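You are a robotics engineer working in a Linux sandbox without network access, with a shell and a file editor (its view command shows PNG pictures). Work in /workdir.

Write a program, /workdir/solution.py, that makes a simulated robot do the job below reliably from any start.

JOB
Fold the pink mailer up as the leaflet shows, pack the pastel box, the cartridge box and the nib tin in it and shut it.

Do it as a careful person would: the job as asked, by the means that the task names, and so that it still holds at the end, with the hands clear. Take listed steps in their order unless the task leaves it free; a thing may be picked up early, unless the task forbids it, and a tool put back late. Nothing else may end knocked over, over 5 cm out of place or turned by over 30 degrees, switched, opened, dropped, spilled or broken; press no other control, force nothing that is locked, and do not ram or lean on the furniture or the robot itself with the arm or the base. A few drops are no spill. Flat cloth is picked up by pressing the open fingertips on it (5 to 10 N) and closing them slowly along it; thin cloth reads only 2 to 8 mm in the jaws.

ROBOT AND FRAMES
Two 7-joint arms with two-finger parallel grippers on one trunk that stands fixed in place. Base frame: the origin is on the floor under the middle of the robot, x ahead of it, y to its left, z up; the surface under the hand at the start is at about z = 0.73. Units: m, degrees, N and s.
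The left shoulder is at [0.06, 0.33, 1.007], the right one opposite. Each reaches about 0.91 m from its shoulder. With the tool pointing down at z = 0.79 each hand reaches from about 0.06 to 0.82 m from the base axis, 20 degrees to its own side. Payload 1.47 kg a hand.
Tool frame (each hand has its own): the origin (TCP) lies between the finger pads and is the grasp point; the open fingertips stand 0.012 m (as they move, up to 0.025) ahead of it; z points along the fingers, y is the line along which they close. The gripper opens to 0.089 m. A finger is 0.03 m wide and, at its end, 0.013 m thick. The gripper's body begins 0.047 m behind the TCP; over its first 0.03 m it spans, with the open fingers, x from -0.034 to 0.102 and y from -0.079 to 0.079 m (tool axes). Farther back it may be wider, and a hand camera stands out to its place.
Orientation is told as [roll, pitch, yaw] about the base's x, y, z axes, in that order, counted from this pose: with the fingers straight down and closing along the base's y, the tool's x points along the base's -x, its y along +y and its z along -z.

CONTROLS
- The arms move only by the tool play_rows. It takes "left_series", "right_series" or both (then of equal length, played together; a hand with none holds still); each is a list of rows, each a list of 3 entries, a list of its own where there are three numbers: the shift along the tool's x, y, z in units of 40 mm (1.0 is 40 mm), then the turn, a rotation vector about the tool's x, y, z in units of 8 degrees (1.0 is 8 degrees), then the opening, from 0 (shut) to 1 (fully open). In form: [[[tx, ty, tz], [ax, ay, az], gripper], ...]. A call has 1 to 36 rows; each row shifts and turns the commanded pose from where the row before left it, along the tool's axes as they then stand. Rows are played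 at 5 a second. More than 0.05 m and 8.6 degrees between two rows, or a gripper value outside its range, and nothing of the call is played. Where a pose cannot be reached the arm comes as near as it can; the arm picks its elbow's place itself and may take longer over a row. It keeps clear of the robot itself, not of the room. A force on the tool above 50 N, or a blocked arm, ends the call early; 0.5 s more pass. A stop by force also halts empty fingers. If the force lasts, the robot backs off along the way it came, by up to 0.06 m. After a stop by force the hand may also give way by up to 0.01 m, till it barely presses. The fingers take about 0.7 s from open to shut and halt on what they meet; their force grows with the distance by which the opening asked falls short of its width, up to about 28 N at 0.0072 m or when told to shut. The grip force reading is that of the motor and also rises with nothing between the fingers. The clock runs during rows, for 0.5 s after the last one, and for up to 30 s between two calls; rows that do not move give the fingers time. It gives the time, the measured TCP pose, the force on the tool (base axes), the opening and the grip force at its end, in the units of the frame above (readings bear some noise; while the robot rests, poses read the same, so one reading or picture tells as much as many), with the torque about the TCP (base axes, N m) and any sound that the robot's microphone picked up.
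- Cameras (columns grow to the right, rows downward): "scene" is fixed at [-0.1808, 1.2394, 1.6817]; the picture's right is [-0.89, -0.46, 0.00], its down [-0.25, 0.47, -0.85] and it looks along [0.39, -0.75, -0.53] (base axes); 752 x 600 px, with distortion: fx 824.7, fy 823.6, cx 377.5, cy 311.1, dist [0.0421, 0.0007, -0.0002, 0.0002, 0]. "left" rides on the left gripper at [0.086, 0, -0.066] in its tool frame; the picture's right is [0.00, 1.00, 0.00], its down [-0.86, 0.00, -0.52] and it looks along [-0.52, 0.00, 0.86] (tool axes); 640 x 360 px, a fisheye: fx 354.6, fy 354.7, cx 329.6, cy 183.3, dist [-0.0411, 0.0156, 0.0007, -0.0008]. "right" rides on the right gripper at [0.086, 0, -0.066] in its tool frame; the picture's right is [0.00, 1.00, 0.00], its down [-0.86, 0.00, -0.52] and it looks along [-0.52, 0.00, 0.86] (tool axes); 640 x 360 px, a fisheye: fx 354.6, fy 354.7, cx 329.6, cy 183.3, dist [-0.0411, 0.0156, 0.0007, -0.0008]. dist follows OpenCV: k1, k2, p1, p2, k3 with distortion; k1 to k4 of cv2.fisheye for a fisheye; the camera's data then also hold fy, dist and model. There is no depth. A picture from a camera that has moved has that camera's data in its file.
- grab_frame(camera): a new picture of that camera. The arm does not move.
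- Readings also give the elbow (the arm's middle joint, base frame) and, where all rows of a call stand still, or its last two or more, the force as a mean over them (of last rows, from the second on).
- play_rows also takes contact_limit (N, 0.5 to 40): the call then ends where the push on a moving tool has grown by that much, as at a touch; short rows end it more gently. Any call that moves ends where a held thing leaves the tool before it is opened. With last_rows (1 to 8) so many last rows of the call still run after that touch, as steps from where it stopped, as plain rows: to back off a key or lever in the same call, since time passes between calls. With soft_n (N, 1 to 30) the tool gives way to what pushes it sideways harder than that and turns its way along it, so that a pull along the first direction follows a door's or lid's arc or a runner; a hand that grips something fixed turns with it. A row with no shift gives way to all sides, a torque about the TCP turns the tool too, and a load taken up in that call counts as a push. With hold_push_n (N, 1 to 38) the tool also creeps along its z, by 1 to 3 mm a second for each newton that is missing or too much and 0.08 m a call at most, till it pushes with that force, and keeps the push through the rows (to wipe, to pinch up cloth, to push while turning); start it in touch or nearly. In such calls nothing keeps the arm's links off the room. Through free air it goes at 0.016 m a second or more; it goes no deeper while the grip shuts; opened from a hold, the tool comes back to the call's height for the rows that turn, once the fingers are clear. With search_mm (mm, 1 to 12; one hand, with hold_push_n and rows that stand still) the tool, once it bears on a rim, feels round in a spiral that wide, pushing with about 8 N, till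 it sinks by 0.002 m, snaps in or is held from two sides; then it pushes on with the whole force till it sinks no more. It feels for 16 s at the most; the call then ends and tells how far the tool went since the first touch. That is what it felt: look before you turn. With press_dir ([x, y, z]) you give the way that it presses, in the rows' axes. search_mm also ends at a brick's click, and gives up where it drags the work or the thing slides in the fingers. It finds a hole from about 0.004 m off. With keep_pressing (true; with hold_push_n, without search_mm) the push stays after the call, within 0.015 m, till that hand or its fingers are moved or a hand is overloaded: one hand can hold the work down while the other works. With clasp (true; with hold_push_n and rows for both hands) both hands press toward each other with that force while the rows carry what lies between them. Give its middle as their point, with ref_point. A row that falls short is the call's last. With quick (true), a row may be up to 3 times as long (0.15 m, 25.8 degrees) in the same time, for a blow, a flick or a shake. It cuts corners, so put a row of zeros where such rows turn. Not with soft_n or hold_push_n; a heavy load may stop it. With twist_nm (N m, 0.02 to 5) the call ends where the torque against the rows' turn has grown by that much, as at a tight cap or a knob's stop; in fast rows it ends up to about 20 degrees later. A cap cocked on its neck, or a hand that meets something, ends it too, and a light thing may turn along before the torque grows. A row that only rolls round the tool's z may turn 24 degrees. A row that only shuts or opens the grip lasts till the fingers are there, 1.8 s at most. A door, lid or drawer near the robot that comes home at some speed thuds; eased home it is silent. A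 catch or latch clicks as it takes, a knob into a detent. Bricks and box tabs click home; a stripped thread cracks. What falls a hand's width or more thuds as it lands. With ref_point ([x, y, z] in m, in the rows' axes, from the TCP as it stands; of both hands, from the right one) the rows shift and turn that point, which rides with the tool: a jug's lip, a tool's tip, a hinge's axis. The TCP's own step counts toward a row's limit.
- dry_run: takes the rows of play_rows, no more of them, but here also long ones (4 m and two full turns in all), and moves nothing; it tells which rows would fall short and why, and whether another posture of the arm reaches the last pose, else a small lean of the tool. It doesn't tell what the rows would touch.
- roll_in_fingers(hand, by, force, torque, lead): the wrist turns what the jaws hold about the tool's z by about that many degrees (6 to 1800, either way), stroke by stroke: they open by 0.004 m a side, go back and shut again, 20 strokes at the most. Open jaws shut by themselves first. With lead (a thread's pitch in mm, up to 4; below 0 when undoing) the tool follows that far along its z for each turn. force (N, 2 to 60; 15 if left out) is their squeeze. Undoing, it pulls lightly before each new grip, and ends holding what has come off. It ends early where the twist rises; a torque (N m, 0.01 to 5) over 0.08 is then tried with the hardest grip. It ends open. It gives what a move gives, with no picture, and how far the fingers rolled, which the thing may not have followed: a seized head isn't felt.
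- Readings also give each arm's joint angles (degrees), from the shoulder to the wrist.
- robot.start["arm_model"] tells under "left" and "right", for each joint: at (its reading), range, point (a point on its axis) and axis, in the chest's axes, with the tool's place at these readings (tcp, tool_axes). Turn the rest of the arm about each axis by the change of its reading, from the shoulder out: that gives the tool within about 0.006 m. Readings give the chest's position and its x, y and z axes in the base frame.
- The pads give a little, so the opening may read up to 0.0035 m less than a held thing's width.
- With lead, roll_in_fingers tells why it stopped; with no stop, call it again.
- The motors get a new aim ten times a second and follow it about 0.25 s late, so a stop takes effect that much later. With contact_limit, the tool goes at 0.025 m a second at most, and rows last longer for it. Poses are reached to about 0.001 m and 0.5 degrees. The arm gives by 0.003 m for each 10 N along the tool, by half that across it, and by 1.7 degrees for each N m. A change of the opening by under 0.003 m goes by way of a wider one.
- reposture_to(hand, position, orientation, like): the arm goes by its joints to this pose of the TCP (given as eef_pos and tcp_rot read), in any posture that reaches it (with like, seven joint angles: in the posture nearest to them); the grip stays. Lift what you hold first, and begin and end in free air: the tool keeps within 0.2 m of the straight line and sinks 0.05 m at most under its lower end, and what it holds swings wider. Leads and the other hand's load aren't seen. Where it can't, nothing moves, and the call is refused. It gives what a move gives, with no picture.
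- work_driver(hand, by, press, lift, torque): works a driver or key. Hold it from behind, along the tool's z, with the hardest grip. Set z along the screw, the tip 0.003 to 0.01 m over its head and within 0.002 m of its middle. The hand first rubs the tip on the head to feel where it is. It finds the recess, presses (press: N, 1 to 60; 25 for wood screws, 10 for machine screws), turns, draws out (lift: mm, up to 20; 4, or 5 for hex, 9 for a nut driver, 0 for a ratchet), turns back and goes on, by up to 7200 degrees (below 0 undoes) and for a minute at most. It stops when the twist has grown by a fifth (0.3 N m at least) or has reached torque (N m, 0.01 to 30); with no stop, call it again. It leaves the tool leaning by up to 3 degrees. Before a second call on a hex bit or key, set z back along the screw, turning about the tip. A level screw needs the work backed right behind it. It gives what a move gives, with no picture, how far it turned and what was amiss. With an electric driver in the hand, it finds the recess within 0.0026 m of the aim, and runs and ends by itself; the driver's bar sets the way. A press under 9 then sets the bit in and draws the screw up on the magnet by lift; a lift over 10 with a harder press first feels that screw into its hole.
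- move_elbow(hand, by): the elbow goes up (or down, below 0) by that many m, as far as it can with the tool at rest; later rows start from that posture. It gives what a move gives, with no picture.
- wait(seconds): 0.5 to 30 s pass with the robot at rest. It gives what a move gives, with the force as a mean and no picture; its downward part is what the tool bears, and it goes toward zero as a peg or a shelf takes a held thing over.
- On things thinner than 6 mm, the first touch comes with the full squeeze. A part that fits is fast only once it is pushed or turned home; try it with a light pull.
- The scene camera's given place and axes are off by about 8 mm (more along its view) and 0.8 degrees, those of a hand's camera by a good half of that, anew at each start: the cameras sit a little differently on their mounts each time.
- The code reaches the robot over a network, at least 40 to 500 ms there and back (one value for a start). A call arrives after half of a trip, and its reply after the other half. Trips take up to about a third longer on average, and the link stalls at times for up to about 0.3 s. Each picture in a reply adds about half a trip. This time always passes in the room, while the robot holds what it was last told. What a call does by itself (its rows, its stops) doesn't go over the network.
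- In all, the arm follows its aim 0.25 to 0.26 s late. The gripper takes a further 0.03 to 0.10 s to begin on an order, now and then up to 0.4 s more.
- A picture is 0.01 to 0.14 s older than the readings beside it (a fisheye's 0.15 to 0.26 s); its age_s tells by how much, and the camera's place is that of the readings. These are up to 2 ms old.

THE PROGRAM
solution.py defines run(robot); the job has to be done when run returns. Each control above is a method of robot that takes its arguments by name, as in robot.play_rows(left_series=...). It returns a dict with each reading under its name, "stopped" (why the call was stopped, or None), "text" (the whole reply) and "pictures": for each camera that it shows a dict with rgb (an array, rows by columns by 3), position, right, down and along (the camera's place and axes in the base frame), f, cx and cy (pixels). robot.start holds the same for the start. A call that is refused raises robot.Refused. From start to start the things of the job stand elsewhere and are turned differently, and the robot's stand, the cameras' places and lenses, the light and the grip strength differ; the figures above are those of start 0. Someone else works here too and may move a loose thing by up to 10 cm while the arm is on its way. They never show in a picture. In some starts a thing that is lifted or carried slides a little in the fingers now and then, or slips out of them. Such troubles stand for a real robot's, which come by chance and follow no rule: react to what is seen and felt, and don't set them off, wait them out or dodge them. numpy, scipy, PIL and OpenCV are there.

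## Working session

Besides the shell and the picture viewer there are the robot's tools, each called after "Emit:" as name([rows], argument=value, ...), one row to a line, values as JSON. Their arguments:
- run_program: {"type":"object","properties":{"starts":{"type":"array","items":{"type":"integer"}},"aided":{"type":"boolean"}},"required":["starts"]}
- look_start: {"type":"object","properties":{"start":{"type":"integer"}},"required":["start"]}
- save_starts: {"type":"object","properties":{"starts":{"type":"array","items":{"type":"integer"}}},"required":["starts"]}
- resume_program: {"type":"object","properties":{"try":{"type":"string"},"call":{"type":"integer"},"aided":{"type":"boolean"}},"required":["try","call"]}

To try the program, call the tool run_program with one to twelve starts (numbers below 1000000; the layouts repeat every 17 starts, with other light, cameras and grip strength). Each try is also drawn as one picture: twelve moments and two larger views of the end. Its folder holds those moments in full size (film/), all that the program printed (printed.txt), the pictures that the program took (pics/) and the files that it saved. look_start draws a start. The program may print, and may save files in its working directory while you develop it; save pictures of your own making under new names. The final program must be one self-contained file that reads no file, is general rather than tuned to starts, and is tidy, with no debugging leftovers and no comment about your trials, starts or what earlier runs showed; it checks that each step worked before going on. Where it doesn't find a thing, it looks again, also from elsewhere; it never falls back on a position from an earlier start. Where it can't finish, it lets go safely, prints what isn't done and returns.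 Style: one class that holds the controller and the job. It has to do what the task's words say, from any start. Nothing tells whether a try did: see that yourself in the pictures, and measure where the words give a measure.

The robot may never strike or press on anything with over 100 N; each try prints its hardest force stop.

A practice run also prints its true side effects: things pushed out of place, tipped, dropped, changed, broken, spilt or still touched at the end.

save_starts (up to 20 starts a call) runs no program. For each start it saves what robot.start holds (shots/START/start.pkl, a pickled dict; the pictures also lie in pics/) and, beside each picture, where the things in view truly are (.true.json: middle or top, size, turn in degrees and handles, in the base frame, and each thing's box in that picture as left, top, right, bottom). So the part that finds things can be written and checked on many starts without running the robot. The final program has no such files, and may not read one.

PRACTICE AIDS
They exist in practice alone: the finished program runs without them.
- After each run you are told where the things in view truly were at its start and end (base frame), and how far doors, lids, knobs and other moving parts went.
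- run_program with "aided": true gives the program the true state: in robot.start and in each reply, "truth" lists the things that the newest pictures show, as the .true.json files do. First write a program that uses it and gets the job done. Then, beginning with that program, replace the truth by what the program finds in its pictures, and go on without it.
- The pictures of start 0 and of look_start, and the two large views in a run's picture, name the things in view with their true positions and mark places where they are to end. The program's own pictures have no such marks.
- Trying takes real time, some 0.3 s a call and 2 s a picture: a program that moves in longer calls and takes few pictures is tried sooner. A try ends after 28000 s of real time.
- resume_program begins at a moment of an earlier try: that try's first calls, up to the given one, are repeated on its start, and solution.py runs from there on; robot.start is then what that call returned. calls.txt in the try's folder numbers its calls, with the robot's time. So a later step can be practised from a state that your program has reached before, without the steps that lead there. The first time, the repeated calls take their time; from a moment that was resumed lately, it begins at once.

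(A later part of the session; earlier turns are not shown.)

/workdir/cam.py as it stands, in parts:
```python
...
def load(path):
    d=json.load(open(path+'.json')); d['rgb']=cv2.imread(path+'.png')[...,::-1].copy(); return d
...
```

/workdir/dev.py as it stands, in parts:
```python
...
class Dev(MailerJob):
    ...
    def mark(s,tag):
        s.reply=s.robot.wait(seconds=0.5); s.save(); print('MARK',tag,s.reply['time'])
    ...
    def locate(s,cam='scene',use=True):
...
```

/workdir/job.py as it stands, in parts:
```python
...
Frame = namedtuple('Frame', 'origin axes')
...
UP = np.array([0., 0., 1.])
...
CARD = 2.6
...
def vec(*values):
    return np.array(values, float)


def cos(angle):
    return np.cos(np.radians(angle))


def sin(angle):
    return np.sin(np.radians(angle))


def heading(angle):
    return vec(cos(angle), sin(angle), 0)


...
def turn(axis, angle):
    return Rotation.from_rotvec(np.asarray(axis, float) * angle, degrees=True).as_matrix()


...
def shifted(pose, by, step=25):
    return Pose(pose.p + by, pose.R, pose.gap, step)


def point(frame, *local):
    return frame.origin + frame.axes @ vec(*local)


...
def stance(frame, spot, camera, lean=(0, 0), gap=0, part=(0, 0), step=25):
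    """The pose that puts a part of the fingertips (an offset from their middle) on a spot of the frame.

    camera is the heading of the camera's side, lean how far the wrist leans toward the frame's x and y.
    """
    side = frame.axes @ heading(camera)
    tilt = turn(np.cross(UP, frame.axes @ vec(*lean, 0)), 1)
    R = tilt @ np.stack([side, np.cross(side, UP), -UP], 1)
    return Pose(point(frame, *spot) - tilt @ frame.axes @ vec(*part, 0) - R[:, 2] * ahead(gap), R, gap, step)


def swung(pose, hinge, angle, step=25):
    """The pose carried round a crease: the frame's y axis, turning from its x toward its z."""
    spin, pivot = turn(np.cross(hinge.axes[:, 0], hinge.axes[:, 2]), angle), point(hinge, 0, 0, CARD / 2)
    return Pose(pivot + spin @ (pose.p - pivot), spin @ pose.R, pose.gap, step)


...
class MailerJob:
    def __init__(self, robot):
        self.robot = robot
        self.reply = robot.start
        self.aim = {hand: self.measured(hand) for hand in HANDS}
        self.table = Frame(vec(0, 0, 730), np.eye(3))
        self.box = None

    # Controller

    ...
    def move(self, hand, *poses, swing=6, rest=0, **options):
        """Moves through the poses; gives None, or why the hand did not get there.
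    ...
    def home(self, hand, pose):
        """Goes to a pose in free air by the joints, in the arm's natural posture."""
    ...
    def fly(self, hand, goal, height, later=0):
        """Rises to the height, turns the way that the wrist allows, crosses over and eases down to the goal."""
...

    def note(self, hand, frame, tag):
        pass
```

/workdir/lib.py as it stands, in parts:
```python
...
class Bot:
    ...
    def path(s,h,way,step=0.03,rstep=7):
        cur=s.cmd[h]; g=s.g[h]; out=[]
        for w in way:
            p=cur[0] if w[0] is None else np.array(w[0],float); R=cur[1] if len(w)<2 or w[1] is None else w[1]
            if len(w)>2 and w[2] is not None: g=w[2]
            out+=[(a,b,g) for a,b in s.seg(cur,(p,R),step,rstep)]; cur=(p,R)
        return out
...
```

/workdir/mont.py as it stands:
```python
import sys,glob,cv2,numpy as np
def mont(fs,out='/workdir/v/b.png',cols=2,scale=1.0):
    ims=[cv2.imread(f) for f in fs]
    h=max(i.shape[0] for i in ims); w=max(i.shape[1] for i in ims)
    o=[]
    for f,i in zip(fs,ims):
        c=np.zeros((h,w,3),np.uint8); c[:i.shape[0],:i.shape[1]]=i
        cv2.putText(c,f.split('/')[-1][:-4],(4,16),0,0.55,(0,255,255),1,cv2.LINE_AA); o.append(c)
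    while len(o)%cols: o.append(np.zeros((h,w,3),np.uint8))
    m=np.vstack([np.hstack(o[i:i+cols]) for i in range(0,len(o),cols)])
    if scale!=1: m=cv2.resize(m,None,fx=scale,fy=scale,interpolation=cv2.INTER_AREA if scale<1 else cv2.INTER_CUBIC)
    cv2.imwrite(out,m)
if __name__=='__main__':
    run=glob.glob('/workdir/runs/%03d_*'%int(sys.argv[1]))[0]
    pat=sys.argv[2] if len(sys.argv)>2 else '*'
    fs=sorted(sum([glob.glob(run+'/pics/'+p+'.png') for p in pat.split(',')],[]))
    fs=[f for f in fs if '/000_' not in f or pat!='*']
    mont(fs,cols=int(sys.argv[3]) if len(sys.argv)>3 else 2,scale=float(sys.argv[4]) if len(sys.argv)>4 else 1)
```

Emit:
resume_program(try="087_start0", call=144, aided=true)

```text
start 0: the program ran to its end; ended at 486 s after 70 calls; force stops 0; side effects: none; picture: runs/091_start0/film.png
truly, at the start (base frame, m): pink mailer middle [0.336, -0.126, 0.731], turned -103.0 degrees; pastel box middle [0.499, 0.161, 0.739], turned -111.0 degrees; pink mailer inside top [0.34, -0.126, 0.733], turned -103.0 degrees; cartridge box middle [0.599, 0.105, 0.738], turned -114.0 degrees; nib tin middle [0.302, 0.188, 0.738], turned -58.0 degrees; pink mailer tuck flap middle [0.553, -0.175, 0.731], turned to -0.0 degrees (shut 90.0, open 0.0); pink mailer lid middle [0.484, -0.159, 0.731], turned to -0.0 degrees (shut 90.0, open 0.0); pink mailer right lid wing middle [0.463, -0.254, 0.731], turned to 0.0 degrees (shut 90.0, open 0.0); pink mailer left lid wing middle [0.506, -0.065, 0.731], turned to 0.0 degrees (shut 90.0, open 0.0); pink mailer back wall middle [0.411, -0.143, 0.731], turned to -0.0 degrees (shut 90.0, open 0.0); mailer leaflet middle [0.752, -0.064, 0.863], turned -92.0 degrees; pink mailer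 right back ear middle [0.386, -0.246, 0.731], turned to 0.0 degrees (shut 90.0, open 0.0); pink mailer left back ear middle [0.433, -0.039, 0.731], turned to 0.0 degrees (shut 90.0, open 0.0); teal art marker cap middle [0.42, 0.289, 0.74], turned 82.0 degrees; yellow art marker cap middle [0.328, 0.286, 0.74], turned 102.0 degrees; pink mailer right outer wall middle [0.31, -0.239, 0.731], turned to -0.0 degrees (shut 90.0, open 0.0)
truly, at the end (base frame, m): pink mailer middle [0.489, -0.025, 0.731], turned -92.0 degrees; pastel box middle [0.521, 0.301, 0.739], turned -90.0 degrees; pink mailer inside top [0.493, -0.025, 0.733], turned -92.0 degrees; cartridge box middle [0.59, 0.299, 0.738], turned -90.0 degrees; nib tin middle [0.561, 0.201, 0.738], turned -89.0 degrees; pink mailer left lid wing middle [0.554, 0.069, 0.833], turned to 0.2 degrees (shut 90.0, open 0.0); pink mailer left wall top middle [0.492, 0.06, 0.787], turned to 84.9 degrees (shut 90.0, open 0.0); teal art marker cap middle [0.42, 0.289, 0.74], turned 82.0 degrees; pink mailer right lid wing middle [0.546, -0.124, 0.833], turned to 0.1 degrees (shut 90.0, open 0.0); pink mailer left outer wall middle [0.492, 0.064, 0.759], turned to 89.4 degrees (shut 90.0, open 0.0); pink mailer left front ear middle [0.461, 0.061, 0.76], turned to 89.3 degrees (shut 90.0, open 0.0); pink mailer left inner wall middle [0.492, 0.057, 0.76], turned to 94.3 degrees (shut 90.0, open 0.0); orange art marker cap middle [0.436, 0.341, 0.74], turned 89.0 degrees; pink mailer tuck flap middle [0.559, -0.028, 0.904], turned to 0.1 degrees (shut 90.0, open 0.0); pink mailer right wall top middle [0.485, -0.11, 0.787], turned to 80.9 degrees (shut 90.0, open 0.0); yellow art marker cap middle [0.328, 0.286, 0.74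], turned 102.0 degrees
truly, parts that move: pink mailer tuck flap turns from 90 (shut) to 0 (open) degrees: -0 at the start, -0 to 0.1 on the way, 0.1 at the end; pink mailer lid turns from 90 (shut) to 0 (open) degrees: -0 at the start, -0.8 to -0 on the way, -0.4 at the end; pink mailer right lid wing turns from 90 (shut) to 0 (open) degrees: 0 at the start, 0 to 0.3 on the way, 0.1 at the end; pink mailer left lid wing turns from 90 (shut) to 0 (open) degrees: 0 at the start, 0 to 0.3 on the way, 0.2 at the end; pink mailer back wall turns from 90 (shut) to 0 (open) degrees: -0 at the start, -0 to 87.1 on the way, 83.3 at the end; pink mailer right back ear turns from 90 (shut) to 0 (open) degrees: 0 at the start, 0 to 91.9 on the way, 89.4 at the end; pink mailer left back ear turns from 90 (shut) to 0 (open) degrees: 0 at the start, 0 to 90 on the way, 89.3 at the end; pink mailer right outer wall turns from 90 (shut) to 0 (open) degrees: -0 at the start, -0 to 90.6 on the way, 89.7 at the end
6)
MARK clamped 384.0
   squeezed l tip [86.  27.2 29. ] err [ 0.5 -1.1  0.4] gap 11.5/28 F [-0.7 -1.3  3.4]
   at [492. -25.] -93.9 tilt 0 t=387 lbe=90 lfe=90 liw=125 low=91 lwt=52 rbe=90 rfe=90 (bw~87)
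   pressed l tip [87.  27.5 22.6] err [ 2.5 -0.4  9.8] gap 9.3/6 F [ 4.5 -5.3 19.6]
   at [492. -25.] -93.9 tilt 0 t=393 lbe=90 lfe=90 liw=119 low=90 lwt=59 rbe=90 rfe=90 (bw~86)
  ! left 394.4 stopped in row 3 (left hand): the held thing left the tool; the commanded pose is now the measured one
  ! left 397.5 heard: click
   pressed l tip [86.  27.7 20.2] err [ 1.6 -0.2 10.4] gap 9.3/6 F [ 3.5 -7.1 25. ]
   at [492. -26.] -93.9 tilt 0 t=398 lbe=89 lfe=89 liw=94 low=90 lwt=86 rbe=91 rfe=91 (bw~87)
   at [490.9 -24.1] -93.0 tilt 0 t=414 lwt=87 rbe=84 rfe=91 (bw~87)
MARK left done 415.8
   at [487.8 -23.4] -92.9 tilt 0 t=426 bw=83 fw=82 lfe=90 liw=94 low=89 lwt=85 rbe=83 rfe=91
   preload r tip [  0.5   1.1 -23.2] err [3.9 1.4 1.1] gap 0.0/21 F [ 8.  -0.7  3.8]
   stood r tip [78.   0.4 -0. ] err [ 3.9  0.5 -1.2] gap 0.0/22 F [10.4  0.6  1.1]
   at [487.8 -23. ] -93.0 tilt 0 t=442 bw=83 fw=82 lfe=89 liw=94 low=89 lwt=85 rbe=83 rfe=91 riw=76 row=4 rwt=11
   bitten r tip [78.   0.4 -0. ] err [ 3.9  0.5 -1.2] gap 0.0/22 F [10.4  0.6  1.1]
   up r tip [21.5  0.9 43.8] err [-0.6  0.9 -1.1] gap 0.0/22 F [ 0.5  0.2 -0.7]
   at [487.8 -23. ] -93.0 tilt 0 t=447 bw=83 fw=82 lfe=89 liw=94 low=89 lwt=85 rbe=88 rfe=91 riw=40 row=84 rwt=2
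   rolled r tip [69.9 13.3 46.6] err [-1.   1.3  0.7] gap 38.7/1 F [0.8 0.4 1.7]
   at [487.8 -23.1] -93.0 tilt 0 t=459 bw=83 lbe=89 lfe=89 liw=94 low=89 lwt=85 rbe=90 rfe=91 riw=119 row=90 rwt=8
  ! right 461.0 stopped in row 3 (right hand): the held thing left the tool; the commanded pose is now the measured one
  ! left 462.0 stopped in row 1 (right hand): the held thing left the tool; the commanded pose is now the measured one
   squeezed r tip [86.2 28.  29.2] err [ 0.7 -0.3  0.5] gap 10.3/15 F [ 1.1 -0.3  1.2]
   at [488.3 -25.5] -92.1 tilt 0 t=465 bw=83 lbe=89 lfe=89 liw=94 low=89 lwt=85 rbe=90 rfe=90 riw=123 row=90 rwt=55
  ! right 470.3 heard: click
   pressed r tip [85.8 28.1 20.6] err [1.4 0.2 7.9] gap 10.5/6 F [ 3.4 -4.  19. ]
   at [488.8 -24.8] -92.2 tilt 0 t=470 bw=83 lbe=89 lfe=89 liw=94 low=89 lwt=85 rbe=89 rfe=90 riw=99 row=90 rwt=81
   at [489. -25.] -92.0 tilt 0 t=483 lbe=89 lfe=89 liw=94 low=89 lwt=85 rwt=81 (bw~84)
   at [489. -25.] -92.0 tilt 0 t=483 lfe=89 liw=94 low=89 lwt=85 rwt=81 (bw~84)
MARK sides done 485.7
```

```bash
cd /workdir && cat runs/091_start0/printed.txt | head -26
```

```text
restored 0.6
   at [489.9 -26.8] -93.1 tilt 0 t=336 bw=73 fw=82 lbe=76 lfe=92 liw=40 rbe=83 rfe=93
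   rolled l tip [71.4 12.3 46.6] err [0.3 0.3 0.7] gap 40.1/0 F [ 0.1 -0.1  1.7]
   at [490.  -26.6] -93.1 tilt 0 t=347 bw=72 fw=82 lbe=89 lfe=92 liw=119 low=88 lwt=9 rbe=83 rfe=93
   at [490.1 -27.5] -93.1 tilt 0 t=353 bw=72 fw=82 lbe=88 lfe=92 liw=121 low=87 lwt=8 rfe=93
   swung r tip [85.4 20.7 21.3] err [-0.6  0.6  0. ] gap 16.1/0 F [0.1 0.1 0.1]
   at [489.7 -28. ] -93.4 tilt 0 t=365 lbe=89 lfe=89 liw=123 low=86 lwt=7 rbe=83 rfe=93 (bw~84)
   swung r tip [ 84.9 -19.9  21.3] err [-1.1  0.  -0. ] gap 16.1/0 F [-0.  -0.1  0. ]
   at [489.2 -28. ] -93.7 tilt 0 t=370 fw=82 lbe=89 lfe=89 liw=122 low=86 lwt=7 rbe=83 rfe=90 (bw~83)
   both r tip [85.   1.  23.2] err [-1.   1.   0.4] gap 3.5/25 F [ 0.7 -0.3  2.2]
   at [489. -28.] -93.2 tilt 0 t=373 lbe=89 lfe=89 liw=122 low=86 lwt=7 rbe=90 rfe=90 (bw~82)
   down r tip [84.2  1.2 23.2] err [-1.8  1.1  8.4] gap 3.5/25 F [ 2.4 -5.9 18.3]
   down r tip [84.4  1.6 19.5] err [-1.6  1.5  7.7] gap 3.5/25 F [ 3.4 -5.9 18.3]
   down r tip [84.3  1.7 19.5] err [-1.7  1.6  8.5] gap 3.5/25 F [ 3.  -5.2 17.3]
   down r tip [84.1  2.5 18.7] err [-1.9  2.3  8.5] gap 3.5/26 F [ 3.7 -5.5 19.1]
   held r tip [83.5  2.8 18.5] err [-0.6  0.3  3.8] gap 3.5/26 F [ 3.2 -0.7  9. ]
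   at [490. -27.] -93.2 tilt 0 t=382 lbe=89 lfe=89 liw=121 low=87 lwt=7 rbe=92 rfe=92 (bw~86)
   at [490. -27.] -93.2 tilt 0 t=382 lbe=89 lfe=89 liw=121 low=87 lwt=7 rbe=91 rfe=92 (bw~86)
MARK clamped 384.0
   squeezed l tip [86.  27.2 29. ] err [ 0.5 -1.1  0.4] gap 11.5/28 F [-0.7 -1.3  3.4]
   at [492. -25.] -93.9 tilt 0 t=387 lbe=90 lfe=90 liw=125 low=91 lwt=52 rbe=90 rfe=90 (bw~87)
   pressed l tip [87.  27.5 22.6] err [ 2.5 -0.4  9.8] gap 9.3/6 F [ 4.5 -5.3 19.6]
   at [492. -25.] -93.9 tilt 0 t=393 lbe=90 lfe=90 liw=119 low=90 lwt=59 rbe=90 rfe=90 (bw~86)
  ! left 394.4 stopped in row 3 (left hand): the held thing left the tool; the commanded pose is now the measured one
  ! left 397.5 heard: click
   pressed l tip [86.  27.7 20.2] err [ 1.6 -0.2 10.4] gap 9.3/6 F [ 3.5 -7.1 25. ]
```

```bash
cd /workdir && grep wait runs/091_start0/calls.txt | tail -3; python - <<'E'
s=open('job.py').read()
s=s.replace('''    side = frame.axes @ heading(camera)
    tilt = turn(np.cross(UP, frame.axes @ vec(*lean, 0)), 1)
    R = tilt @ np.stack([side, np.cross(side, UP), -UP], 1)''','''    side, up = frame.axes @ heading(camera), frame.axes[:, 2]
    tilt = turn(np.cross(up, frame.axes @ vec(*lean, 0)), 1)
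    R = tilt @ np.stack([side, np.cross(side, up), -up], 1)''')
s=s.replace('''    def note(self''','''    def hold_side(self, hand):
        """Holds the box by a finished side wall."""
        def jaws(z, gap, step=14):
            return stance(self.half(hand), (84.5, -16, z), -90, (0, -12), gap, step=step)
        self.fly(hand, shifted(jaws(100, 34), 110 * self.half(hand).axes[:, 0]), 110)
        self.move(hand, jaws(80, 34, 35), jaws(30, 34), jaws(30, 20), jaws(30, 0), rest=3)
        self.move(hand, jaws(28, 0, 2))
        self.note(hand, self.half(hand), 'holding')

    def lid(self, hand):
        """The frame of the standing lid: z runs up from the foot of the back wall, y points out of its back."""
        half = self.half(hand)
        return Frame(point(half, 0, 49, CARD / 2), half.axes @ turn((1, 0, 0), -self.lid_lean))

    def from_side(self, hand):
        """Lays the tool over, beside the lid, with its camera on top."""
        self.home(hand, stance(self.half(hand), (230, 40, 230), 180))
        self.move(hand, stance(self.lid(hand), (170, 0, 180), 180, (78, 0), 44), swing=12, quick=True)

    def fold_tuck(self, hand):
        """Rolls the tuck flap over by its side edge, then squeezes it flat against the lid."""
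        lid = self.lid(hand)
        crease = Frame(point(lid, 0, CARD / 2, 149.5), lid.axes[:, [2, 0, 1]] * (1, 1, -1))

        def jaws(x, out, gap, angle):
            return swung(stance(lid, (x, 0, 149.5 + out), 180, (78, 0), gap), crease, angle)

        def vee(x, angle, slack=0):
            roll = np.interp(angle, (65, 90, 125), (38, 20, 0))
            end = 47 * vec(-sin(angle), max(cos(angle), -0.6)) + slack * vec(-cos(roll), sin(roll))
            gap = (1.3 + slack + 15 * sin(roll) - end[0]) / cos(roll)
            y, z = end + gap / 2 * vec(cos(roll), -sin(roll))
            return shifted(jaws(x, 0, gap, -roll), lid.axes @ vec(0, y, z))
        self.move(hand, jaws(54, 27, 44, 0), jaws(54, 27, 20, 0), jaws(54, 27, 0, 0), rest=3)
        self.note(hand, lid, 'pinched'); self.locate(hand, False)
        self.move(hand, *(jaws(54, 27, 0, angle) for angle in range(7, 120, 7)), swing=7.5, rest=1)
        self.note(hand, lid, 'rolled'); self.locate(hand, False)
        self.move(hand, *(jaws(54, 27, 0, angle) for angle in (110, 100)), *[jaws(54, 27, 24, 90)] * 2, jaws(135, 27, 24, 75), swing=7.5)
        self.move(hand, vee(135, 60, 6), swing=15, quick=True, rest=1); self.locate(hand, False)
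        self.move(hand, vee(56, 60, 6), *(vee(56, angle) for angle in (65, 75, 85, 95, 105, 115, 125, 135, 145, 155, 165)), rest=1)
        self.note(hand, lid, 'vee'); self.locate(hand, False)
        self.move(hand, shifted(jaws(56, -28, 0, 0), -1.3 * lid.axes[:, 1]), rest=3)
        self.note(hand, lid, 'flat'); self.locate(hand, False)
        self.move(hand, *(vee(56, angle, 2) for angle in (160, 140, 120)), vee(150, 120, 2))

    def fold_wing(self, hand):
        """Sweeps a wing round with the front finger, then squeezes it flat against the lid."""
        lid = self.lid(hand)

        def jaws(x, y, gap=0, z=96):
            return stance(lid, (77.3 + x, y + 7 + gap / 2, z), 180, (78, 0), gap, step=10)
        self.move(hand, jaws(90, 10)._replace(step=25), jaws(36, 10)._replace(step=25))
        for stop in ((36, -15), (32, -35), (22, -42), (10, -42)):
            self.move(hand, jaws(*stop), rest=1); self.note(hand, lid, 'sweep'); self.locate(hand, False)
        self.move(hand, jaws(8, -42, 20), jaws(8, -42, 40), jaws(-8, -40, 38), jaws(-22, -34, 30), jaws(-30, -26, 21), rest=1)
        self.note(hand, lid, 'sweep'); self.locate(hand, False)
        self.move(hand, jaws(-30, -16, 10), jaws(-30, -8.3), rest=3)
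        self.note(hand, lid, 'flat'); self.locate(hand, False)
        self.move(hand, jaws(-28, -24, 20), jaws(-10, -36, 32), jaws(30, -36, 32), jaws(90, -36, 32, 130)._replace(step=25))

    def note(self''')
s=s.replace("        self.box = None\n","        self.box = None\n        self.lid_lean = 7\n")
open('job.py','w').write(s)
E
cat > solution.py <<'E'
import sys; sys.path.insert(0,'/workdir')
from dev import *
def run(robot):
    s=Dev(robot); h='left'; s.locate(h)
    s.hold_side('right'); s.locate(h); s.from_side(h); s.locate(h,False); s.mark('side')
    s.fold_tuck(h); s.locate(h,False); s.locate('scene',False); s.mark('tuck')
    s.fold_wing(h); s.locate(h,False); s.locate('scene',False); s.mark('wing')
E
```

```text
167 384.0 s wait
182 415.8 s wait
214 485.7 s wait
```

Emit:
resume_program(try="091_start0", call=214, aided=true)

```text
start 0: the program ran to its end; ended at 514 s after 14 calls; force stops 0; side effects: am orange/cap is still touched; post box flap is still touched; post box right side is still touched; post box right inner is still touched; picture: runs/092_start0/film.png
truly, at the start (base frame, m): pink mailer middle [0.336, -0.126, 0.731], turned -103.0 degrees; pastel box middle [0.499, 0.161, 0.739], turned -111.0 degrees; pink mailer inside top [0.34, -0.126, 0.733], turned -103.0 degrees; cartridge box middle [0.599, 0.105, 0.738], turned -114.0 degrees; nib tin middle [0.302, 0.188, 0.738], turned -58.0 degrees; pink mailer tuck flap middle [0.553, -0.175, 0.731], turned to -0.0 degrees (shut 90.0, open 0.0); pink mailer lid middle [0.484, -0.159, 0.731], turned to -0.0 degrees (shut 90.0, open 0.0); pink mailer right lid wing middle [0.463, -0.254, 0.731], turned to 0.0 degrees (shut 90.0, open 0.0); pink mailer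 left lid wing middle [0.506, -0.065, 0.731], turned to 0.0 degrees (shut 90.0, open 0.0); pink mailer back wall middle [0.411, -0.143, 0.731], turned to -0.0 degrees (shut 90.0, open 0.0); mailer leaflet middle [0.752, -0.064, 0.863], turned -92.0 degrees; pink mailer right back ear middle [0.386, -0.246, 0.731], turned to 0.0 degrees (shut 90.0, open 0.0); pink mailer left back ear middle [0.433, -0.039, 0.731], turned to 0.0 degrees (shut 90.0, open 0.0); teal art marker cap middle [0.42, 0.289, 0.74], turned 82.0 degrees; yellow art marker cap middle [0.328, 0.286, 0.74], turned 102.0 degrees; pink mailer right outer wall middle [0.31, -0.239, 0.731], turned to -0.0 degrees (shut 90.0, open 0.0)
truly, at the end (base frame, m): pink mailer middle [0.493, -0.019, 0.734], turned -94.0 degrees; pastel box middle [0.521, 0.301, 0.739], turned -90.0 degrees; pink mailer inside top [0.497, -0.019, 0.735], turned -94.0 degrees; cartridge box middle [0.59, 0.299, 0.738], turned -90.0 degrees; nib tin middle [0.561, 0.201, 0.738], turned -89.0 degrees; pink mailer right wall top middle [0.485, -0.104, 0.788], turned to 82.7 degrees (shut 90.0, open 0.0); pink mailer right front ear middle [0.455, -0.102, 0.761], turned to 89.5 degrees (shut 90.0, open 0.0); pink mailer right inner wall middle [0.486, -0.101, 0.762], turned to 97.7 degrees (shut 90.0, open 0.0); pink mailer right outer wall middle [0.486, -0.107, 0.76], turned to 90.0 degrees (shut 90.0, open 0.0); pink mailer left lid wing middle [0.555, 0.072, 0.838], turned to 0.2 degrees (shut 90.0, open 0.0); pink mailer right back ear middle [0.517, -0.106, 0.762], turned to 89.5 degrees (shut 90.0, open 0.0); pink mailer tuck flap middle [0.525, -0.023, 0.881], turned to 97.5 degrees (shut 90.0, open 0.0); pink mailer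 lid middle [0.548, -0.024, 0.837], turned to 6.2 degrees (shut 90.0, open 0.0); pink mailer right lid wing middle [0.541, -0.121, 0.835], turned to 0.0 degrees (shut 90.0, open 0.0); pink mailer front wall middle [0.44, -0.015, 0.76], turned to 82.4 degrees (shut 90.0, open 0.0); pink mailer left wall top middle [0.498, 0.066, 0.791], turned to 86.2 degrees (shut 90.0, open 0.0)
truly, parts that move: pink mailer tuck flap turns from 90 (shut) to 0 (open) degrees: -0 at the start, -0 to 97.5 on the way, 97.5 at the end; pink mailer lid turns from 90 (shut) to 0 (open) degrees: -0 at the start, -3 to 6.2 on the way, 6.2 at the end; pink mailer right lid wing turns from 90 (shut) to 0 (open) degrees: 0 at the start, 0 to 0.3 on the way, 0 at the end; pink mailer left lid wing turns from 90 (shut) to 0 (open) degrees: 0 at the start, 0 to 0.3 on the way, 0.2 at the end; pink mailer back wall turns from 90 (shut) to 0 (open) degrees: -0 at the start, -0 to 86.5 on the way, 84.8 at the end; pink mailer right back ear turns from 90 (shut) to 0 (open) degrees: 0 at the start, 0 to 92 on the way, 89.5 at the end; pink mailer left back ear turns from 90 (shut) to 0 (open) degrees: 0 at the start, 0 to 90 on the way, 89.3 at the end; pink mailer right outer wall turns from 90 (shut) to 0 (open) degrees: -0 at the start, -0 to 90.5 on the way, 90 at the end
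   at [489.  -21.9] -94.0 tilt 0 t=484 lbe=89 lfe=89 liw=93 low=89 lwt=86 (bw~85)
   holding r tip [ 84.9 -15.2  30. ] err [0.3 0.5 2.5] gap 9.4/28 F [ 2.5 -1.1  5.7]
   at [489.7 -22. ] -93.8 tilt 0 t=495 bw=85 fw=82 liw=93 rbe=90 rfe=90 riw=98 row=90 rwt=83
   at [489.8 -21.6] -93.9 tilt 0 t=502 bw=85 fw=82 liw=93 rbe=90 rfe=90 riw=98 row=90 rwt=83
MARK side 504.2
   pinched l tip [ 55.    0.5 177. ] err [1.2 0.4 0.6] gap 3.4/25 F [ 1.  -0.4  0.2]
   at [490.  -21.3] -94.0 tilt 0 t=508 bw=85 fw=82 l=-3 rbe=90 rfe=90 riw=98 row=90 rwt=83
  ! left 512.5 left hand out of reach, approached as far as the arm can: row 16 (row 16: joint 2, 7 at its end (1 is at the shoulder); short by 0.005 m and 7.0 degrees) the left forearm
   at [492.8 -19. ] -94.3 tilt 1 t=512 fw=82 lwt=86 l=6 rbe=90 rfe=90 riw=98 row=90 rwt=83 tf=97 (bw~87)
   at [492.8 -19. ] -94.3 tilt 1 t=512 fw=82 lwt=86 l=6 rbe=90 rfe=90 riw=98 row=90 rwt=83 tf=98 (bw~87)
```

```bash
cd /workdir && cat runs/092_start0/printed.txt | head -16
```

```text
   at [489.  -21.9] -94.0 tilt 0 t=484 lbe=89 lfe=89 liw=93 low=89 lwt=86 (bw~85)
   holding r tip [ 84.9 -15.2  30. ] err [0.3 0.5 2.5] gap 9.4/28 F [ 2.5 -1.1  5.7]
   at [489.7 -22. ] -93.8 tilt 0 t=495 bw=85 fw=82 liw=93 rbe=90 rfe=90 riw=98 row=90 rwt=83
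   at [489.8 -21.6] -93.9 tilt 0 t=502 bw=85 fw=82 liw=93 rbe=90 rfe=90 riw=98 row=90 rwt=83
MARK side 504.2
   pinched l tip [ 55.    0.5 177. ] err [1.2 0.4 0.6] gap 3.4/25 F [ 1.  -0.4  0.2]
   at [490.  -21.3] -94.0 tilt 0 t=508 bw=85 fw=82 l=-3 rbe=90 rfe=90 riw=98 row=90 rwt=83
  ! left 512.5 left hand out of reach, approached as far as the arm can: row 16 (row 16: joint 2, 7 at its end (1 is at the shoulder); short by 0.005 m and 7.0 degrees) the left forearm
   at [492.8 -19. ] -94.3 tilt 1 t=512 fw=82 lwt=86 l=6 rbe=90 rfe=90 riw=98 row=90 rwt=83 tf=97 (bw~87)
   at [492.8 -19. ] -94.3 tilt 1 t=512 fw=82 lwt=86 l=6 rbe=90 rfe=90 riw=98 row=90 rwt=83 tf=98 (bw~87)
```

```bash
cd /workdir && cut -c1-420 runs/092_start0/log.txt | tail -6; grep -h "forearm" -r runs/092_start0/*.txt | head -2 | cut -c1-100; cat kin.py | head -60; python mont.py 92 '*scene' 1 1
```

```text
r t=493.6 aim=[ 462.1 -104.7  783.9] err=[-1.3 -1.8  0.5] F=[-0.   0.3 -0. ] gap=9.4 q=[33, 13, -3, 139, -20, 19, -128] el=[ 158.3 -268.3 1282.4] | [506.9 212.3 923.2] [ 0.1 -0.2 -0.1] 
r t=494.7 aim=[ 462.1 -104.7  781.9] err=[ 0.5 -0.4  2.5] F=[-1.3 -2.4  5.7] gap=9.4 q=[33, 13, -3, 139, -20, 19, -128] el=[ 159.  -268.9 1280. ] | [506.8 212.2 923.2] [-0.4 -0.1 -0.1] 
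l t=499.9 aim=[544.7 204.8 984.4] err=[0.1 0.3 0.4] F=[-0.6 -0.5 -0.2] gap=11.8 q=[14, 5, 0, 108, 0, 67, -79] el=[ 137.5  309.6 1294.5] | [ 462.7 -104.9  784.4] [-0.7 -0.8  6. ] 
l t=502.3 aim=[573.8 165.9 914.8] err=[ 0.9 -0.1  0.5] F=[-0.6 -0.5 -0.6] gap=43.5 q=[-11, 33, 3, 105, 71, 89, -132] el=[ 261.1  366.4 1225. ] | [ 462.8 -104.8  784.4] [-0.3 -1.1  5.8] 
l t=507.6 aim=[565.8  51.  911.5] err=[0.6 1.2 0.6] F=[-0.3  1.   0.3] gap=3.4 q=[-3, 32, 10, 108, 79, 77, -131] el=[ 256.2  332.9 1229.7] | [ 462.9 -104.7  784.4] [-0.5 -0.9  5.4] 
l t=512.5 aim=[528.6  54.3 881.9] err=[0. 0. 0.] F=[-0.8 -0.1  0.4] gap=3.4 q=[-71, 116, 75, 130, -40, 21, -175] el=[194.6 555.9 869. ] | [ 464.1 -102.5  784.9] [0.4 0.2 1.5] left hand out of reach, approached as far as the arm can: row 16 (row 16: joint 2, 7 at its end (1 is at the shoulder); short by 0.005 m and 7.0 degre
  ! left 512.5 left hand out of reach, approached as far as the arm can: row 16 (row 16: joint 2, 7 
from core import *
class Chain:
    def __init__(s,start,h):
        m=start['arm_model'][h]; C=vec(*start['chest position']); A=np.array(start['chest axes']).T
        s.at=vec(*m['at']); s.range=np.array(m['range']); s.point=1000*(C+np.array(m['point'])@A.T); s.axis=np.array(m['axis'])@A.T
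        s.axis/=np.linalg.norm(s.axis,axis=1)[:,None]
        s.tcp=1000*(C+A@m['tcp']); s.R=A@np.array(m['tool_axes']).T
    def forward(s,q):
        R,t,pts,axes=np.eye(3),np.zeros(3),[],[]
        for p,a,d in zip(s.point,s.axis,q-s.at):
            pts.append(R@p+t); axes.append(R@a); T=turn(a,d); t=t+R@(p-T@p); R=R@T
        return R@s.tcp+t,R@s.R,np.array(pts),np.array(axes)
    def inverse(s,goal,q,q3=0):
        q=np.array(q,float); q[2]=q3; free=[0,1,3,4,5,6]
        for _ in range(60):
            p,R,pts,axes=s.forward(q)
            e=np.r_[goal.p-p,4*rotvec(goal.R@R.T)]
            if np.abs(e).max()<0.05: return q
            J=np.r_[np.radians(np.cross(axes,p-pts)).T,4*axes.T][:,free]
            d=np.linalg.solve(J.T@J+0.05*np.eye(6),J.T@e); q[free]+=d*min(1,20/np.abs(d).max())
        return None
if __name__=='__main__':
    import pickle
    for i in range(17):
        st=pickle.load(open(f'shots/{i}/start.pkl','rb'))
        print(i,[(np.round(vec(*st[h+'_eef_pos'])*1000).astype(int).tolist(),round(st[h+'_tcp_rot'][2]),np.round(st[h+'_joint angles']).astype(int).tolist()) for h in HANDS],st['chest position'],st['chest axes'][0]) if i<8 else 0
    st=pickle.load(open('shots/0/start.pkl','rb')); C={h:Chain(st,h) for h in HANDS}
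    print(C['left'].forward(vec(37,15,1,138,8,25,18))[:2],C['right'].forward(vec(-106,-21,135,130,33,51,20))[0])
    B=Frame(vec(0,0,730),0)
    for h,sg in (('left',1),('right',-1)):
        for x,y in ((350,-100),(450,-100),(550,-100),(750,-100),(450,100),(450,-300)):
            q=C[h].inverse(B.pose(x,y,10,0),vec(30,10,0,130,0,30,0)); print(h,x,y,q)
```

View /workdir/v/b.png

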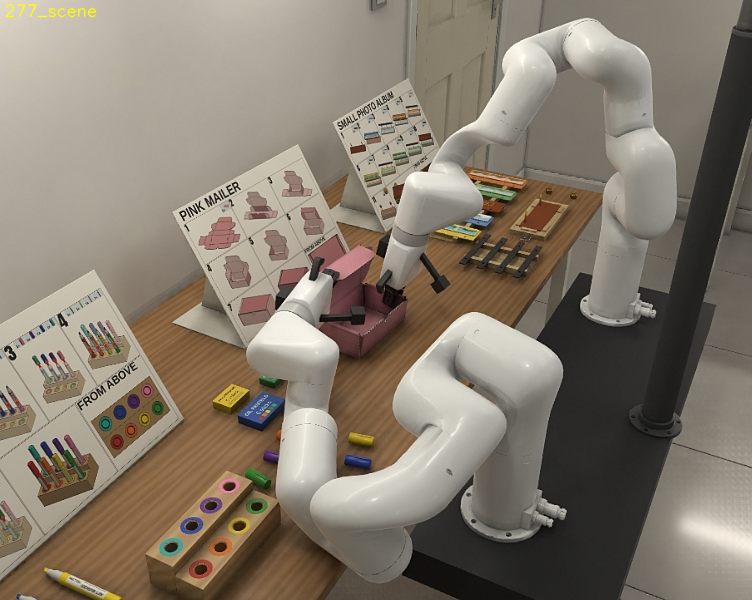

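```bash
cd /workdir && python - <<'E'
import pickle
st=pickle.load(open('shots/0/start.pkl','rb'))
for h in ('left','right'): print(st['arm_model'][h]['range'])
s=open('job.py').read()
s=s.replace('''    def from_side(self, hand):
        """Lays the tool over, beside the lid, with its camera on top."""
        self.home(hand, stance(self.half(hand), (230, 40, 230), 180))
        self.move(hand, stance(self.lid(hand), (170, 0, 180), 180, (78, 0), 44), swing=12, quick=True)
''','''    def from_side(self, hand, camera):
        """Lays the tool over, beside the lid."""
        self.home(hand, stance(self.half(hand), (240, 40, 230), camera))
        self.move(hand, stance(self.lid(hand), (170, 0, 180), camera, (78, 0), 44), swing=12, quick=True)
''')
s=s.replace("swung(stance(lid, (x, 0, 149.5 + out), 180, (78, 0), gap), crease, angle)","swung(stance(lid, (x, 0, 149.5 + out), 0, (78, 0), gap), crease, angle)")
open('job.py','w').write(s)
E
cat > solution.py <<'E'
import sys; sys.path.insert(0,'/workdir')
from dev import *
def run(robot):
    s=Dev(robot); h='left'; s.locate(h)
    s.hold_side('right'); s.locate(h); s.from_side(h,0); s.locate(h,False); s.mark('side')
    s.fold_tuck(h); s.locate(h,False); s.locate('scene',False); s.mark('tuck')
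    s.move(h,stance(s.lid(h),(170,0,180),0,(78,0)),stance(s.lid(h),(170,0,180),-90,(78,0)),stance(s.lid(h),(170,0,180),180,(78,0)),swing=20,quick=True)
    s.fold_wing(h); s.locate(h,False); s.locate('scene',False); s.mark('wing')
E
```

```text
[[-175.0, 175.0], [-116.0, 118.0], [-175.0, 175.0], [-3.0, 181.0], [-175.0, 175.0], [-95.0, 178.0], [-175.0, 175.0]]
[[-175.0, 175.0], [-116.0, 118.0], [-175.0, 175.0], [-3.0, 181.0], [-175.0, 175.0], [-95.0, 178.0], [-175.0, 175.0]]
```

Emit:
resume_program(try="091_start0", call=214, aided=true)

```text
start 0: the program ran to its end; ended at 533 s after 27 calls; force stops 0; side effects: post box right side is still touched; post box right inner is still touched; picture: runs/093_start0/film.png
truly, at the start (base frame, m): pink mailer middle [0.336, -0.126, 0.731], turned -103.0 degrees; pastel box middle [0.499, 0.161, 0.739], turned -111.0 degrees; pink mailer inside top [0.34, -0.126, 0.733], turned -103.0 degrees; cartridge box middle [0.599, 0.105, 0.738], turned -114.0 degrees; nib tin middle [0.302, 0.188, 0.738], turned -58.0 degrees; pink mailer tuck flap middle [0.553, -0.175, 0.731], turned to -0.0 degrees (shut 90.0, open 0.0); pink mailer lid middle [0.484, -0.159, 0.731], turned to -0.0 degrees (shut 90.0, open 0.0); pink mailer right lid wing middle [0.463, -0.254, 0.731], turned to 0.0 degrees (shut 90.0, open 0.0); pink mailer left lid wing middle [0.506, -0.065, 0.731], turned to 0.0 degrees (shut 90.0, open 0.0); pink mailer back wall middle [0.411, -0.143, 0.731], turned to -0.0 degrees (shut 90.0, open 0.0); mailer leaflet middle [0.752, -0.064, 0.863], turned -92.0 degrees; pink mailer right back ear middle [0.386, -0.246, 0.731], turned to 0.0 degrees (shut 90.0, open 0.0); pink mailer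 left back ear middle [0.433, -0.039, 0.731], turned to 0.0 degrees (shut 90.0, open 0.0); teal art marker cap middle [0.42, 0.289, 0.74], turned 82.0 degrees; yellow art marker cap middle [0.328, 0.286, 0.74], turned 102.0 degrees; pink mailer right outer wall middle [0.31, -0.239, 0.731], turned to -0.0 degrees (shut 90.0, open 0.0)
truly, at the end (base frame, m): pink mailer middle [0.489, -0.02, 0.731], turned -94.0 degrees; pastel box middle [0.521, 0.301, 0.739], turned -90.0 degrees; pink mailer inside top [0.493, -0.021, 0.733], turned -94.0 degrees; cartridge box middle [0.59, 0.299, 0.738], turned -90.0 degrees; nib tin middle [0.561, 0.201, 0.738], turned -89.0 degrees; pink mailer right wall top middle [0.484, -0.105, 0.787], turned to 83.4 degrees (shut 90.0, open 0.0); pink mailer right front ear middle [0.453, -0.103, 0.76], turned to 89.4 degrees (shut 90.0, open 0.0); pink mailer right inner wall middle [0.484, -0.102, 0.761], turned to 97.1 degrees (shut 90.0, open 0.0); pink mailer right outer wall middle [0.484, -0.109, 0.759], turned to 89.5 degrees (shut 90.0, open 0.0); pink mailer right back ear middle [0.515, -0.107, 0.76], turned to 89.4 degrees (shut 90.0, open 0.0); pink mailer front wall middle [0.437, -0.017, 0.758], turned to 82.4 degrees (shut 90.0, open 0.0); pink mailer right lid wing middle [0.543, -0.121, 0.834], turned to 0.0 degrees (shut 90.0, open 0.0); pink mailer back wall middle [0.541, -0.024, 0.759], turned to 84.0 degrees (shut 90.0, open 0.0); pink mailer left lid wing middle [0.555, 0.072, 0.834], turned to 1.1 degrees (shut 90.0, open 0.0); pink mailer lid middle [0.549, -0.024, 0.833], turned to -0.5 degrees (shut 90.0, open 0.0); pink mailer tuck flap middle [0.531, -0.023, 0.88], turned to 97.4 degrees (shut 90.0, open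 0.0)
truly, parts that move: pink mailer tuck flap turns from 90 (shut) to 0 (open) degrees: -0 at the start, -0 to 172 on the way, 97.4 at the end; pink mailer lid turns from 90 (shut) to 0 (open) degrees: -0 at the start, -2.8 to 1.5 on the way, -0.5 at the end; pink mailer right lid wing turns from 90 (shut) to 0 (open) degrees: 0 at the start, 0 to 0 on the way, 0 at the end; pink mailer left lid wing turns from 90 (shut) to 0 (open) degrees: 0 at the start, 0 to 1.1 on the way, 1.1 at the end; pink mailer back wall turns from 90 (shut) to 0 (open) degrees: -0 at the start, -0 to 84.9 on the way, 84 at the end; pink mailer right back ear turns from 90 (shut) to 0 (open) degrees: 0 at the start, 0 to 89.5 on the way, 89.4 at the end; pink mailer left back ear turns from 90 (shut) to 0 (open) degrees: 0 at the start, 0 to 89.3 on the way, 89.3 at the end; pink mailer right outer wall turns from 90 (shut) to 0 (open) degrees: -0 at the start, -0 to 90 on the way, 89.5 at the end
   at [489.  -21.9] -94.0 tilt 0 t=484 lfe=89 liw=93 low=89 lwt=86 rwt=84 (bw~85)
   holding r tip [ 86.  -15.9  30.4] err [ 1.5 -0.2  2.9] gap 9.5/29 F [ 2.9 -0.9  6.5]
   at [488.  -22.8] -94.0 tilt 0 t=495 bw=85 fw=82 liw=93 lwt=86 rbe=89 riw=97 row=90 rwt=84
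   at [488. -22.] -93.8 tilt 0 t=499 bw=85 fw=82 rbe=90 rfe=90 riw=97 row=90 rwt=84
MARK side 500.9
   pinched l tip [ 55.1   0.1 177.1] err [1.4 0.1 0.6] gap 2.9/25 F [-0.4 -0.2 -0.1]
   at [488.7 -22. ] -93.8 tilt 0 t=504 bw=85 fw=82 l=-3 rbe=90 rfe=89 riw=97 row=90 rwt=84
   rolled l tip [ 55.8 -24.5 136.8] err [ 2.  -0.9  0.4] gap 3.1/25 F [-0.7 -0.   2.2]
   at [490.4 -21.2] -94.0 tilt 0 t=509 fw=82 lwt=86 rbe=89 rfe=89 riw=97 row=90 rwt=84 tf=118 (bw~84)
   at [490. -21.] -93.8 tilt 0 t=516 bw=84 fw=82 lwt=86 rbe=89 rfe=89 riw=97 row=90 rwt=84
   vee l tip [ 55.8  -7.2 121.7] err [-0.2 -1.8  0.3] gap 13.5/3 F [ 0.5 -1.  -0.1]
   at [489.2 -20.1] -93.7 tilt 1 t=521 fw=82 lbe=89 lwt=86 rbe=90 riw=97 row=90 rwt=83 tf=166 (bw~84)
   flat l tip [ 55.8  -4.  121. ] err [ 0.4 -2.6 -0.5] gap 9.5/19 F [-0.8 -1.9 -0.2]
   at [490.  -20.2] -93.9 tilt 0 t=523 fw=82 lbe=89 lwt=86 rbe=89 riw=97 row=90 rwt=83 tf=172 (bw~84)
   at [489.7 -20. ] -93.8 tilt 0 t=526 bw=84 fw=82 lbe=89 lwt=86 rbe=89 riw=97 row=90 rwt=83
   at [489.4 -20. ] -93.7 tilt 0 t=526 bw=84 fw=82 lbe=89 lwt=86 rbe=89 riw=97 row=90 rwt=83
MARK tuck 528.3
  ! left 531.6 left hand out of reach, approached as far as the arm can: row 11 (row 11: joint 7 at its end (1 is at the shoulder); short by 0.0 m and 14.0 degrees)
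   at [489.2 -20.5] -93.8 tilt 0 t=532 bw=84 fw=82 rbe=89 rfe=89 riw=97 row=90 rwt=83 tf=97
   at [489.2 -20.5] -93.8 tilt 0 t=532 bw=84 fw=82 rbe=89 rfe=89 riw=97 row=90 rwt=83 tf=97
```

```bash
cd /workdir && cat runs/093_start0/printed.txt | head -16; cut -c1-170 runs/093_start0/log.txt | grep '^l'
```

```text
   at [489.  -21.9] -94.0 tilt 0 t=484 lfe=89 liw=93 low=89 lwt=86 rwt=84 (bw~85)
   holding r tip [ 86.  -15.9  30.4] err [ 1.5 -0.2  2.9] gap 9.5/29 F [ 2.9 -0.9  6.5]
   at [488.  -22.8] -94.0 tilt 0 t=495 bw=85 fw=82 liw=93 lwt=86 rbe=89 riw=97 row=90 rwt=84
   at [488. -22.] -93.8 tilt 0 t=499 bw=85 fw=82 rbe=90 rfe=90 riw=97 row=90 rwt=84
MARK side 500.9
   pinched l tip [ 55.1   0.1 177.1] err [1.4 0.1 0.6] gap 2.9/25 F [-0.4 -0.2 -0.1]
   at [488.7 -22. ] -93.8 tilt 0 t=504 bw=85 fw=82 l=-3 rbe=90 rfe=89 riw=97 row=90 rwt=84
   rolled l tip [ 55.8 -24.5 136.8] err [ 2.  -0.9  0.4] gap 3.1/25 F [-0.7 -0.   2.2]
   at [490.4 -21.2] -94.0 tilt 0 t=509 fw=82 lwt=86 rbe=89 rfe=89 riw=97 row=90 rwt=84 tf=118 (bw~84)
   at [490. -21.] -93.8 tilt 0 t=516 bw=84 fw=82 lwt=86 rbe=89 rfe=89 riw=97 row=90 rwt=84
   vee l tip [ 55.8  -7.2 121.7] err [-0.2 -1.8  0.3] gap 13.5/3 F [ 0.5 -1.  -0.1]
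   at [489.2 -20.1] -93.7 tilt 1 t=521 fw=82 lbe=89 lwt=86 rbe=90 riw=97 row=90 rwt=83 tf=166 (bw~84)
   flat l tip [ 55.8  -4.  121. ] err [ 0.4 -2.6 -0.5] gap 9.5/19 F [-0.8 -1.9 -0.2]
   at [490.  -20.2] -93.9 tilt 0 t=523 fw=82 lbe=89 lwt=86 rbe=89 riw=97 row=90 rwt=83 tf=172 (bw~84)
   at [489.7 -20. ] -93.8 tilt 0 t=526 bw=84 fw=82 lbe=89 lwt=86 rbe=89 riw=97 row=90 rwt=83
   at [489.4 -20. ] -93.7 tilt 0 t=526 bw=84 fw=82 lbe=89 lwt=86 rbe=89 riw=97 row=90 rwt=83
l t=496.6 aim=[544.6 213.8 984.4] err=[ 0.1 -0.2  0.3] F=[ 0.   0.  -0.3] gap=11.8 q=[21, 5, -8, 108, 1, 67, 99] el=[ 133.2  308.9 1293.1] | [ 461.8 -106.   784.8] [-1.5 
l t=499.0 aim=[572.8 164.8 914.8] err=[1.7 0.7 1. ] F=[ 0.6 -0.4 -0.6] gap=43.5 q=[-8, 33, 0, 105, 72, 90, 48] el=[ 259.4  358.9 1222.9] | [ 461.8 -105.8  784.6] [-2.  -2
l t=504.3 aim=[564.4  50.  911.5] err=[0.3 1.3 0.6] F=[-0.2 -0.4 -0.1] gap=2.9 q=[0, 32, 7, 108, 80, 78, 49] el=[ 258.9  323.6 1230.3] | [ 462.  -105.6  784.6] [-2.  -1.3
l t=509.3 aim=[530.8  52.3 867.7] err=[-0.7  2.1  0.5] F=[ 0.2 -0.7  2.2] gap=3.1 q=[-5, 37, 9, 122, 99, 85, -92] el=[ 279.2  340.7 1208.7] | [ 463.6 -104.7  784.7] [1.3 
l t=513.0 aim=[536.4 133.7 891.8] err=[-1.6  1.   1.6] F=[0.1 0.1 0.2] gap=24.1 q=[-10, 27, 5, 125, 88, 83, -40] el=[ 239.1  357.6 1243.7] | [ 463.4 -104.7  784.7] [ 1.8 
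l t=515.6 aim=[554.  123.6 886.8] err=[ 0.   1.1 -0.1] F=[ 0.1 -0.4  1.4] gap=78.2 q=[-4, 39, 0, 102, 72, 93, 83] el=[ 284.8  344.7 1202.5] | [ 463.3 -104.5  784.7] [-0.4
l t=520.8 aim=[552.5  53.5 857.5] err=[-1.7 -0.1  0.6] F=[-1.   0.6  0. ] gap=13.5 q=[0, 37, 6, 110, 81, 78, 42] el=[ 277.7  324.2 1213. ] | [ 463.1 -103.7  784.5] [-1.4 
l t=523.0 aim=[556.6  52.5 857.1] err=[-2.6  0.6 -0.2] F=[-1.9 -0.6  0. ] gap=9.5 q=[0, 38, 6, 108, 81, 78, 42] el=[ 280.2  322.6 1207.9] | [ 463.5 -103.7  784.5] [-0.2  
l t=525.8 aim=[545.8 146.3 862.4] err=[-1.6 -1.   0.4] F=[ 1.2  0.  -0.2] gap=47.2 q=[-5, 36, 0, 110, 74, 87, 43] el=[ 270.   350.9 1211.2] | [ 463.6 -103.8  784.6] [0.  
l t=531.6 aim=[572.3 166.9 915.2] err=[0. 0. 0.] F=[-0.3  0.1 -0.3] gap=0.0 q=[17, 37, -31, 104, 83, 104, 176] el=[ 271.6  291.9 1213.2] | [ 463.4 -104.2  784.6] [0.4 1.1
```

```bash
cd /workdir && grep wait runs/093_start0/calls.txt | tail -1; cat > solution.py <<'E'
import sys; sys.path.insert(0,'/workdir')
from dev import *
def run(robot):
    s=Dev(robot); h='left'; s.locate(h)
    s.move(h,*(stance(s.lid(h),(170,0,170),c,(78,0)) for c in (0,90,180)),swing=20,quick=True)
    s.fold_wing(h); s.locate(h,False); s.locate('scene',False); s.mark('wing')
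E
```

```text
238 528.3 s wait
```

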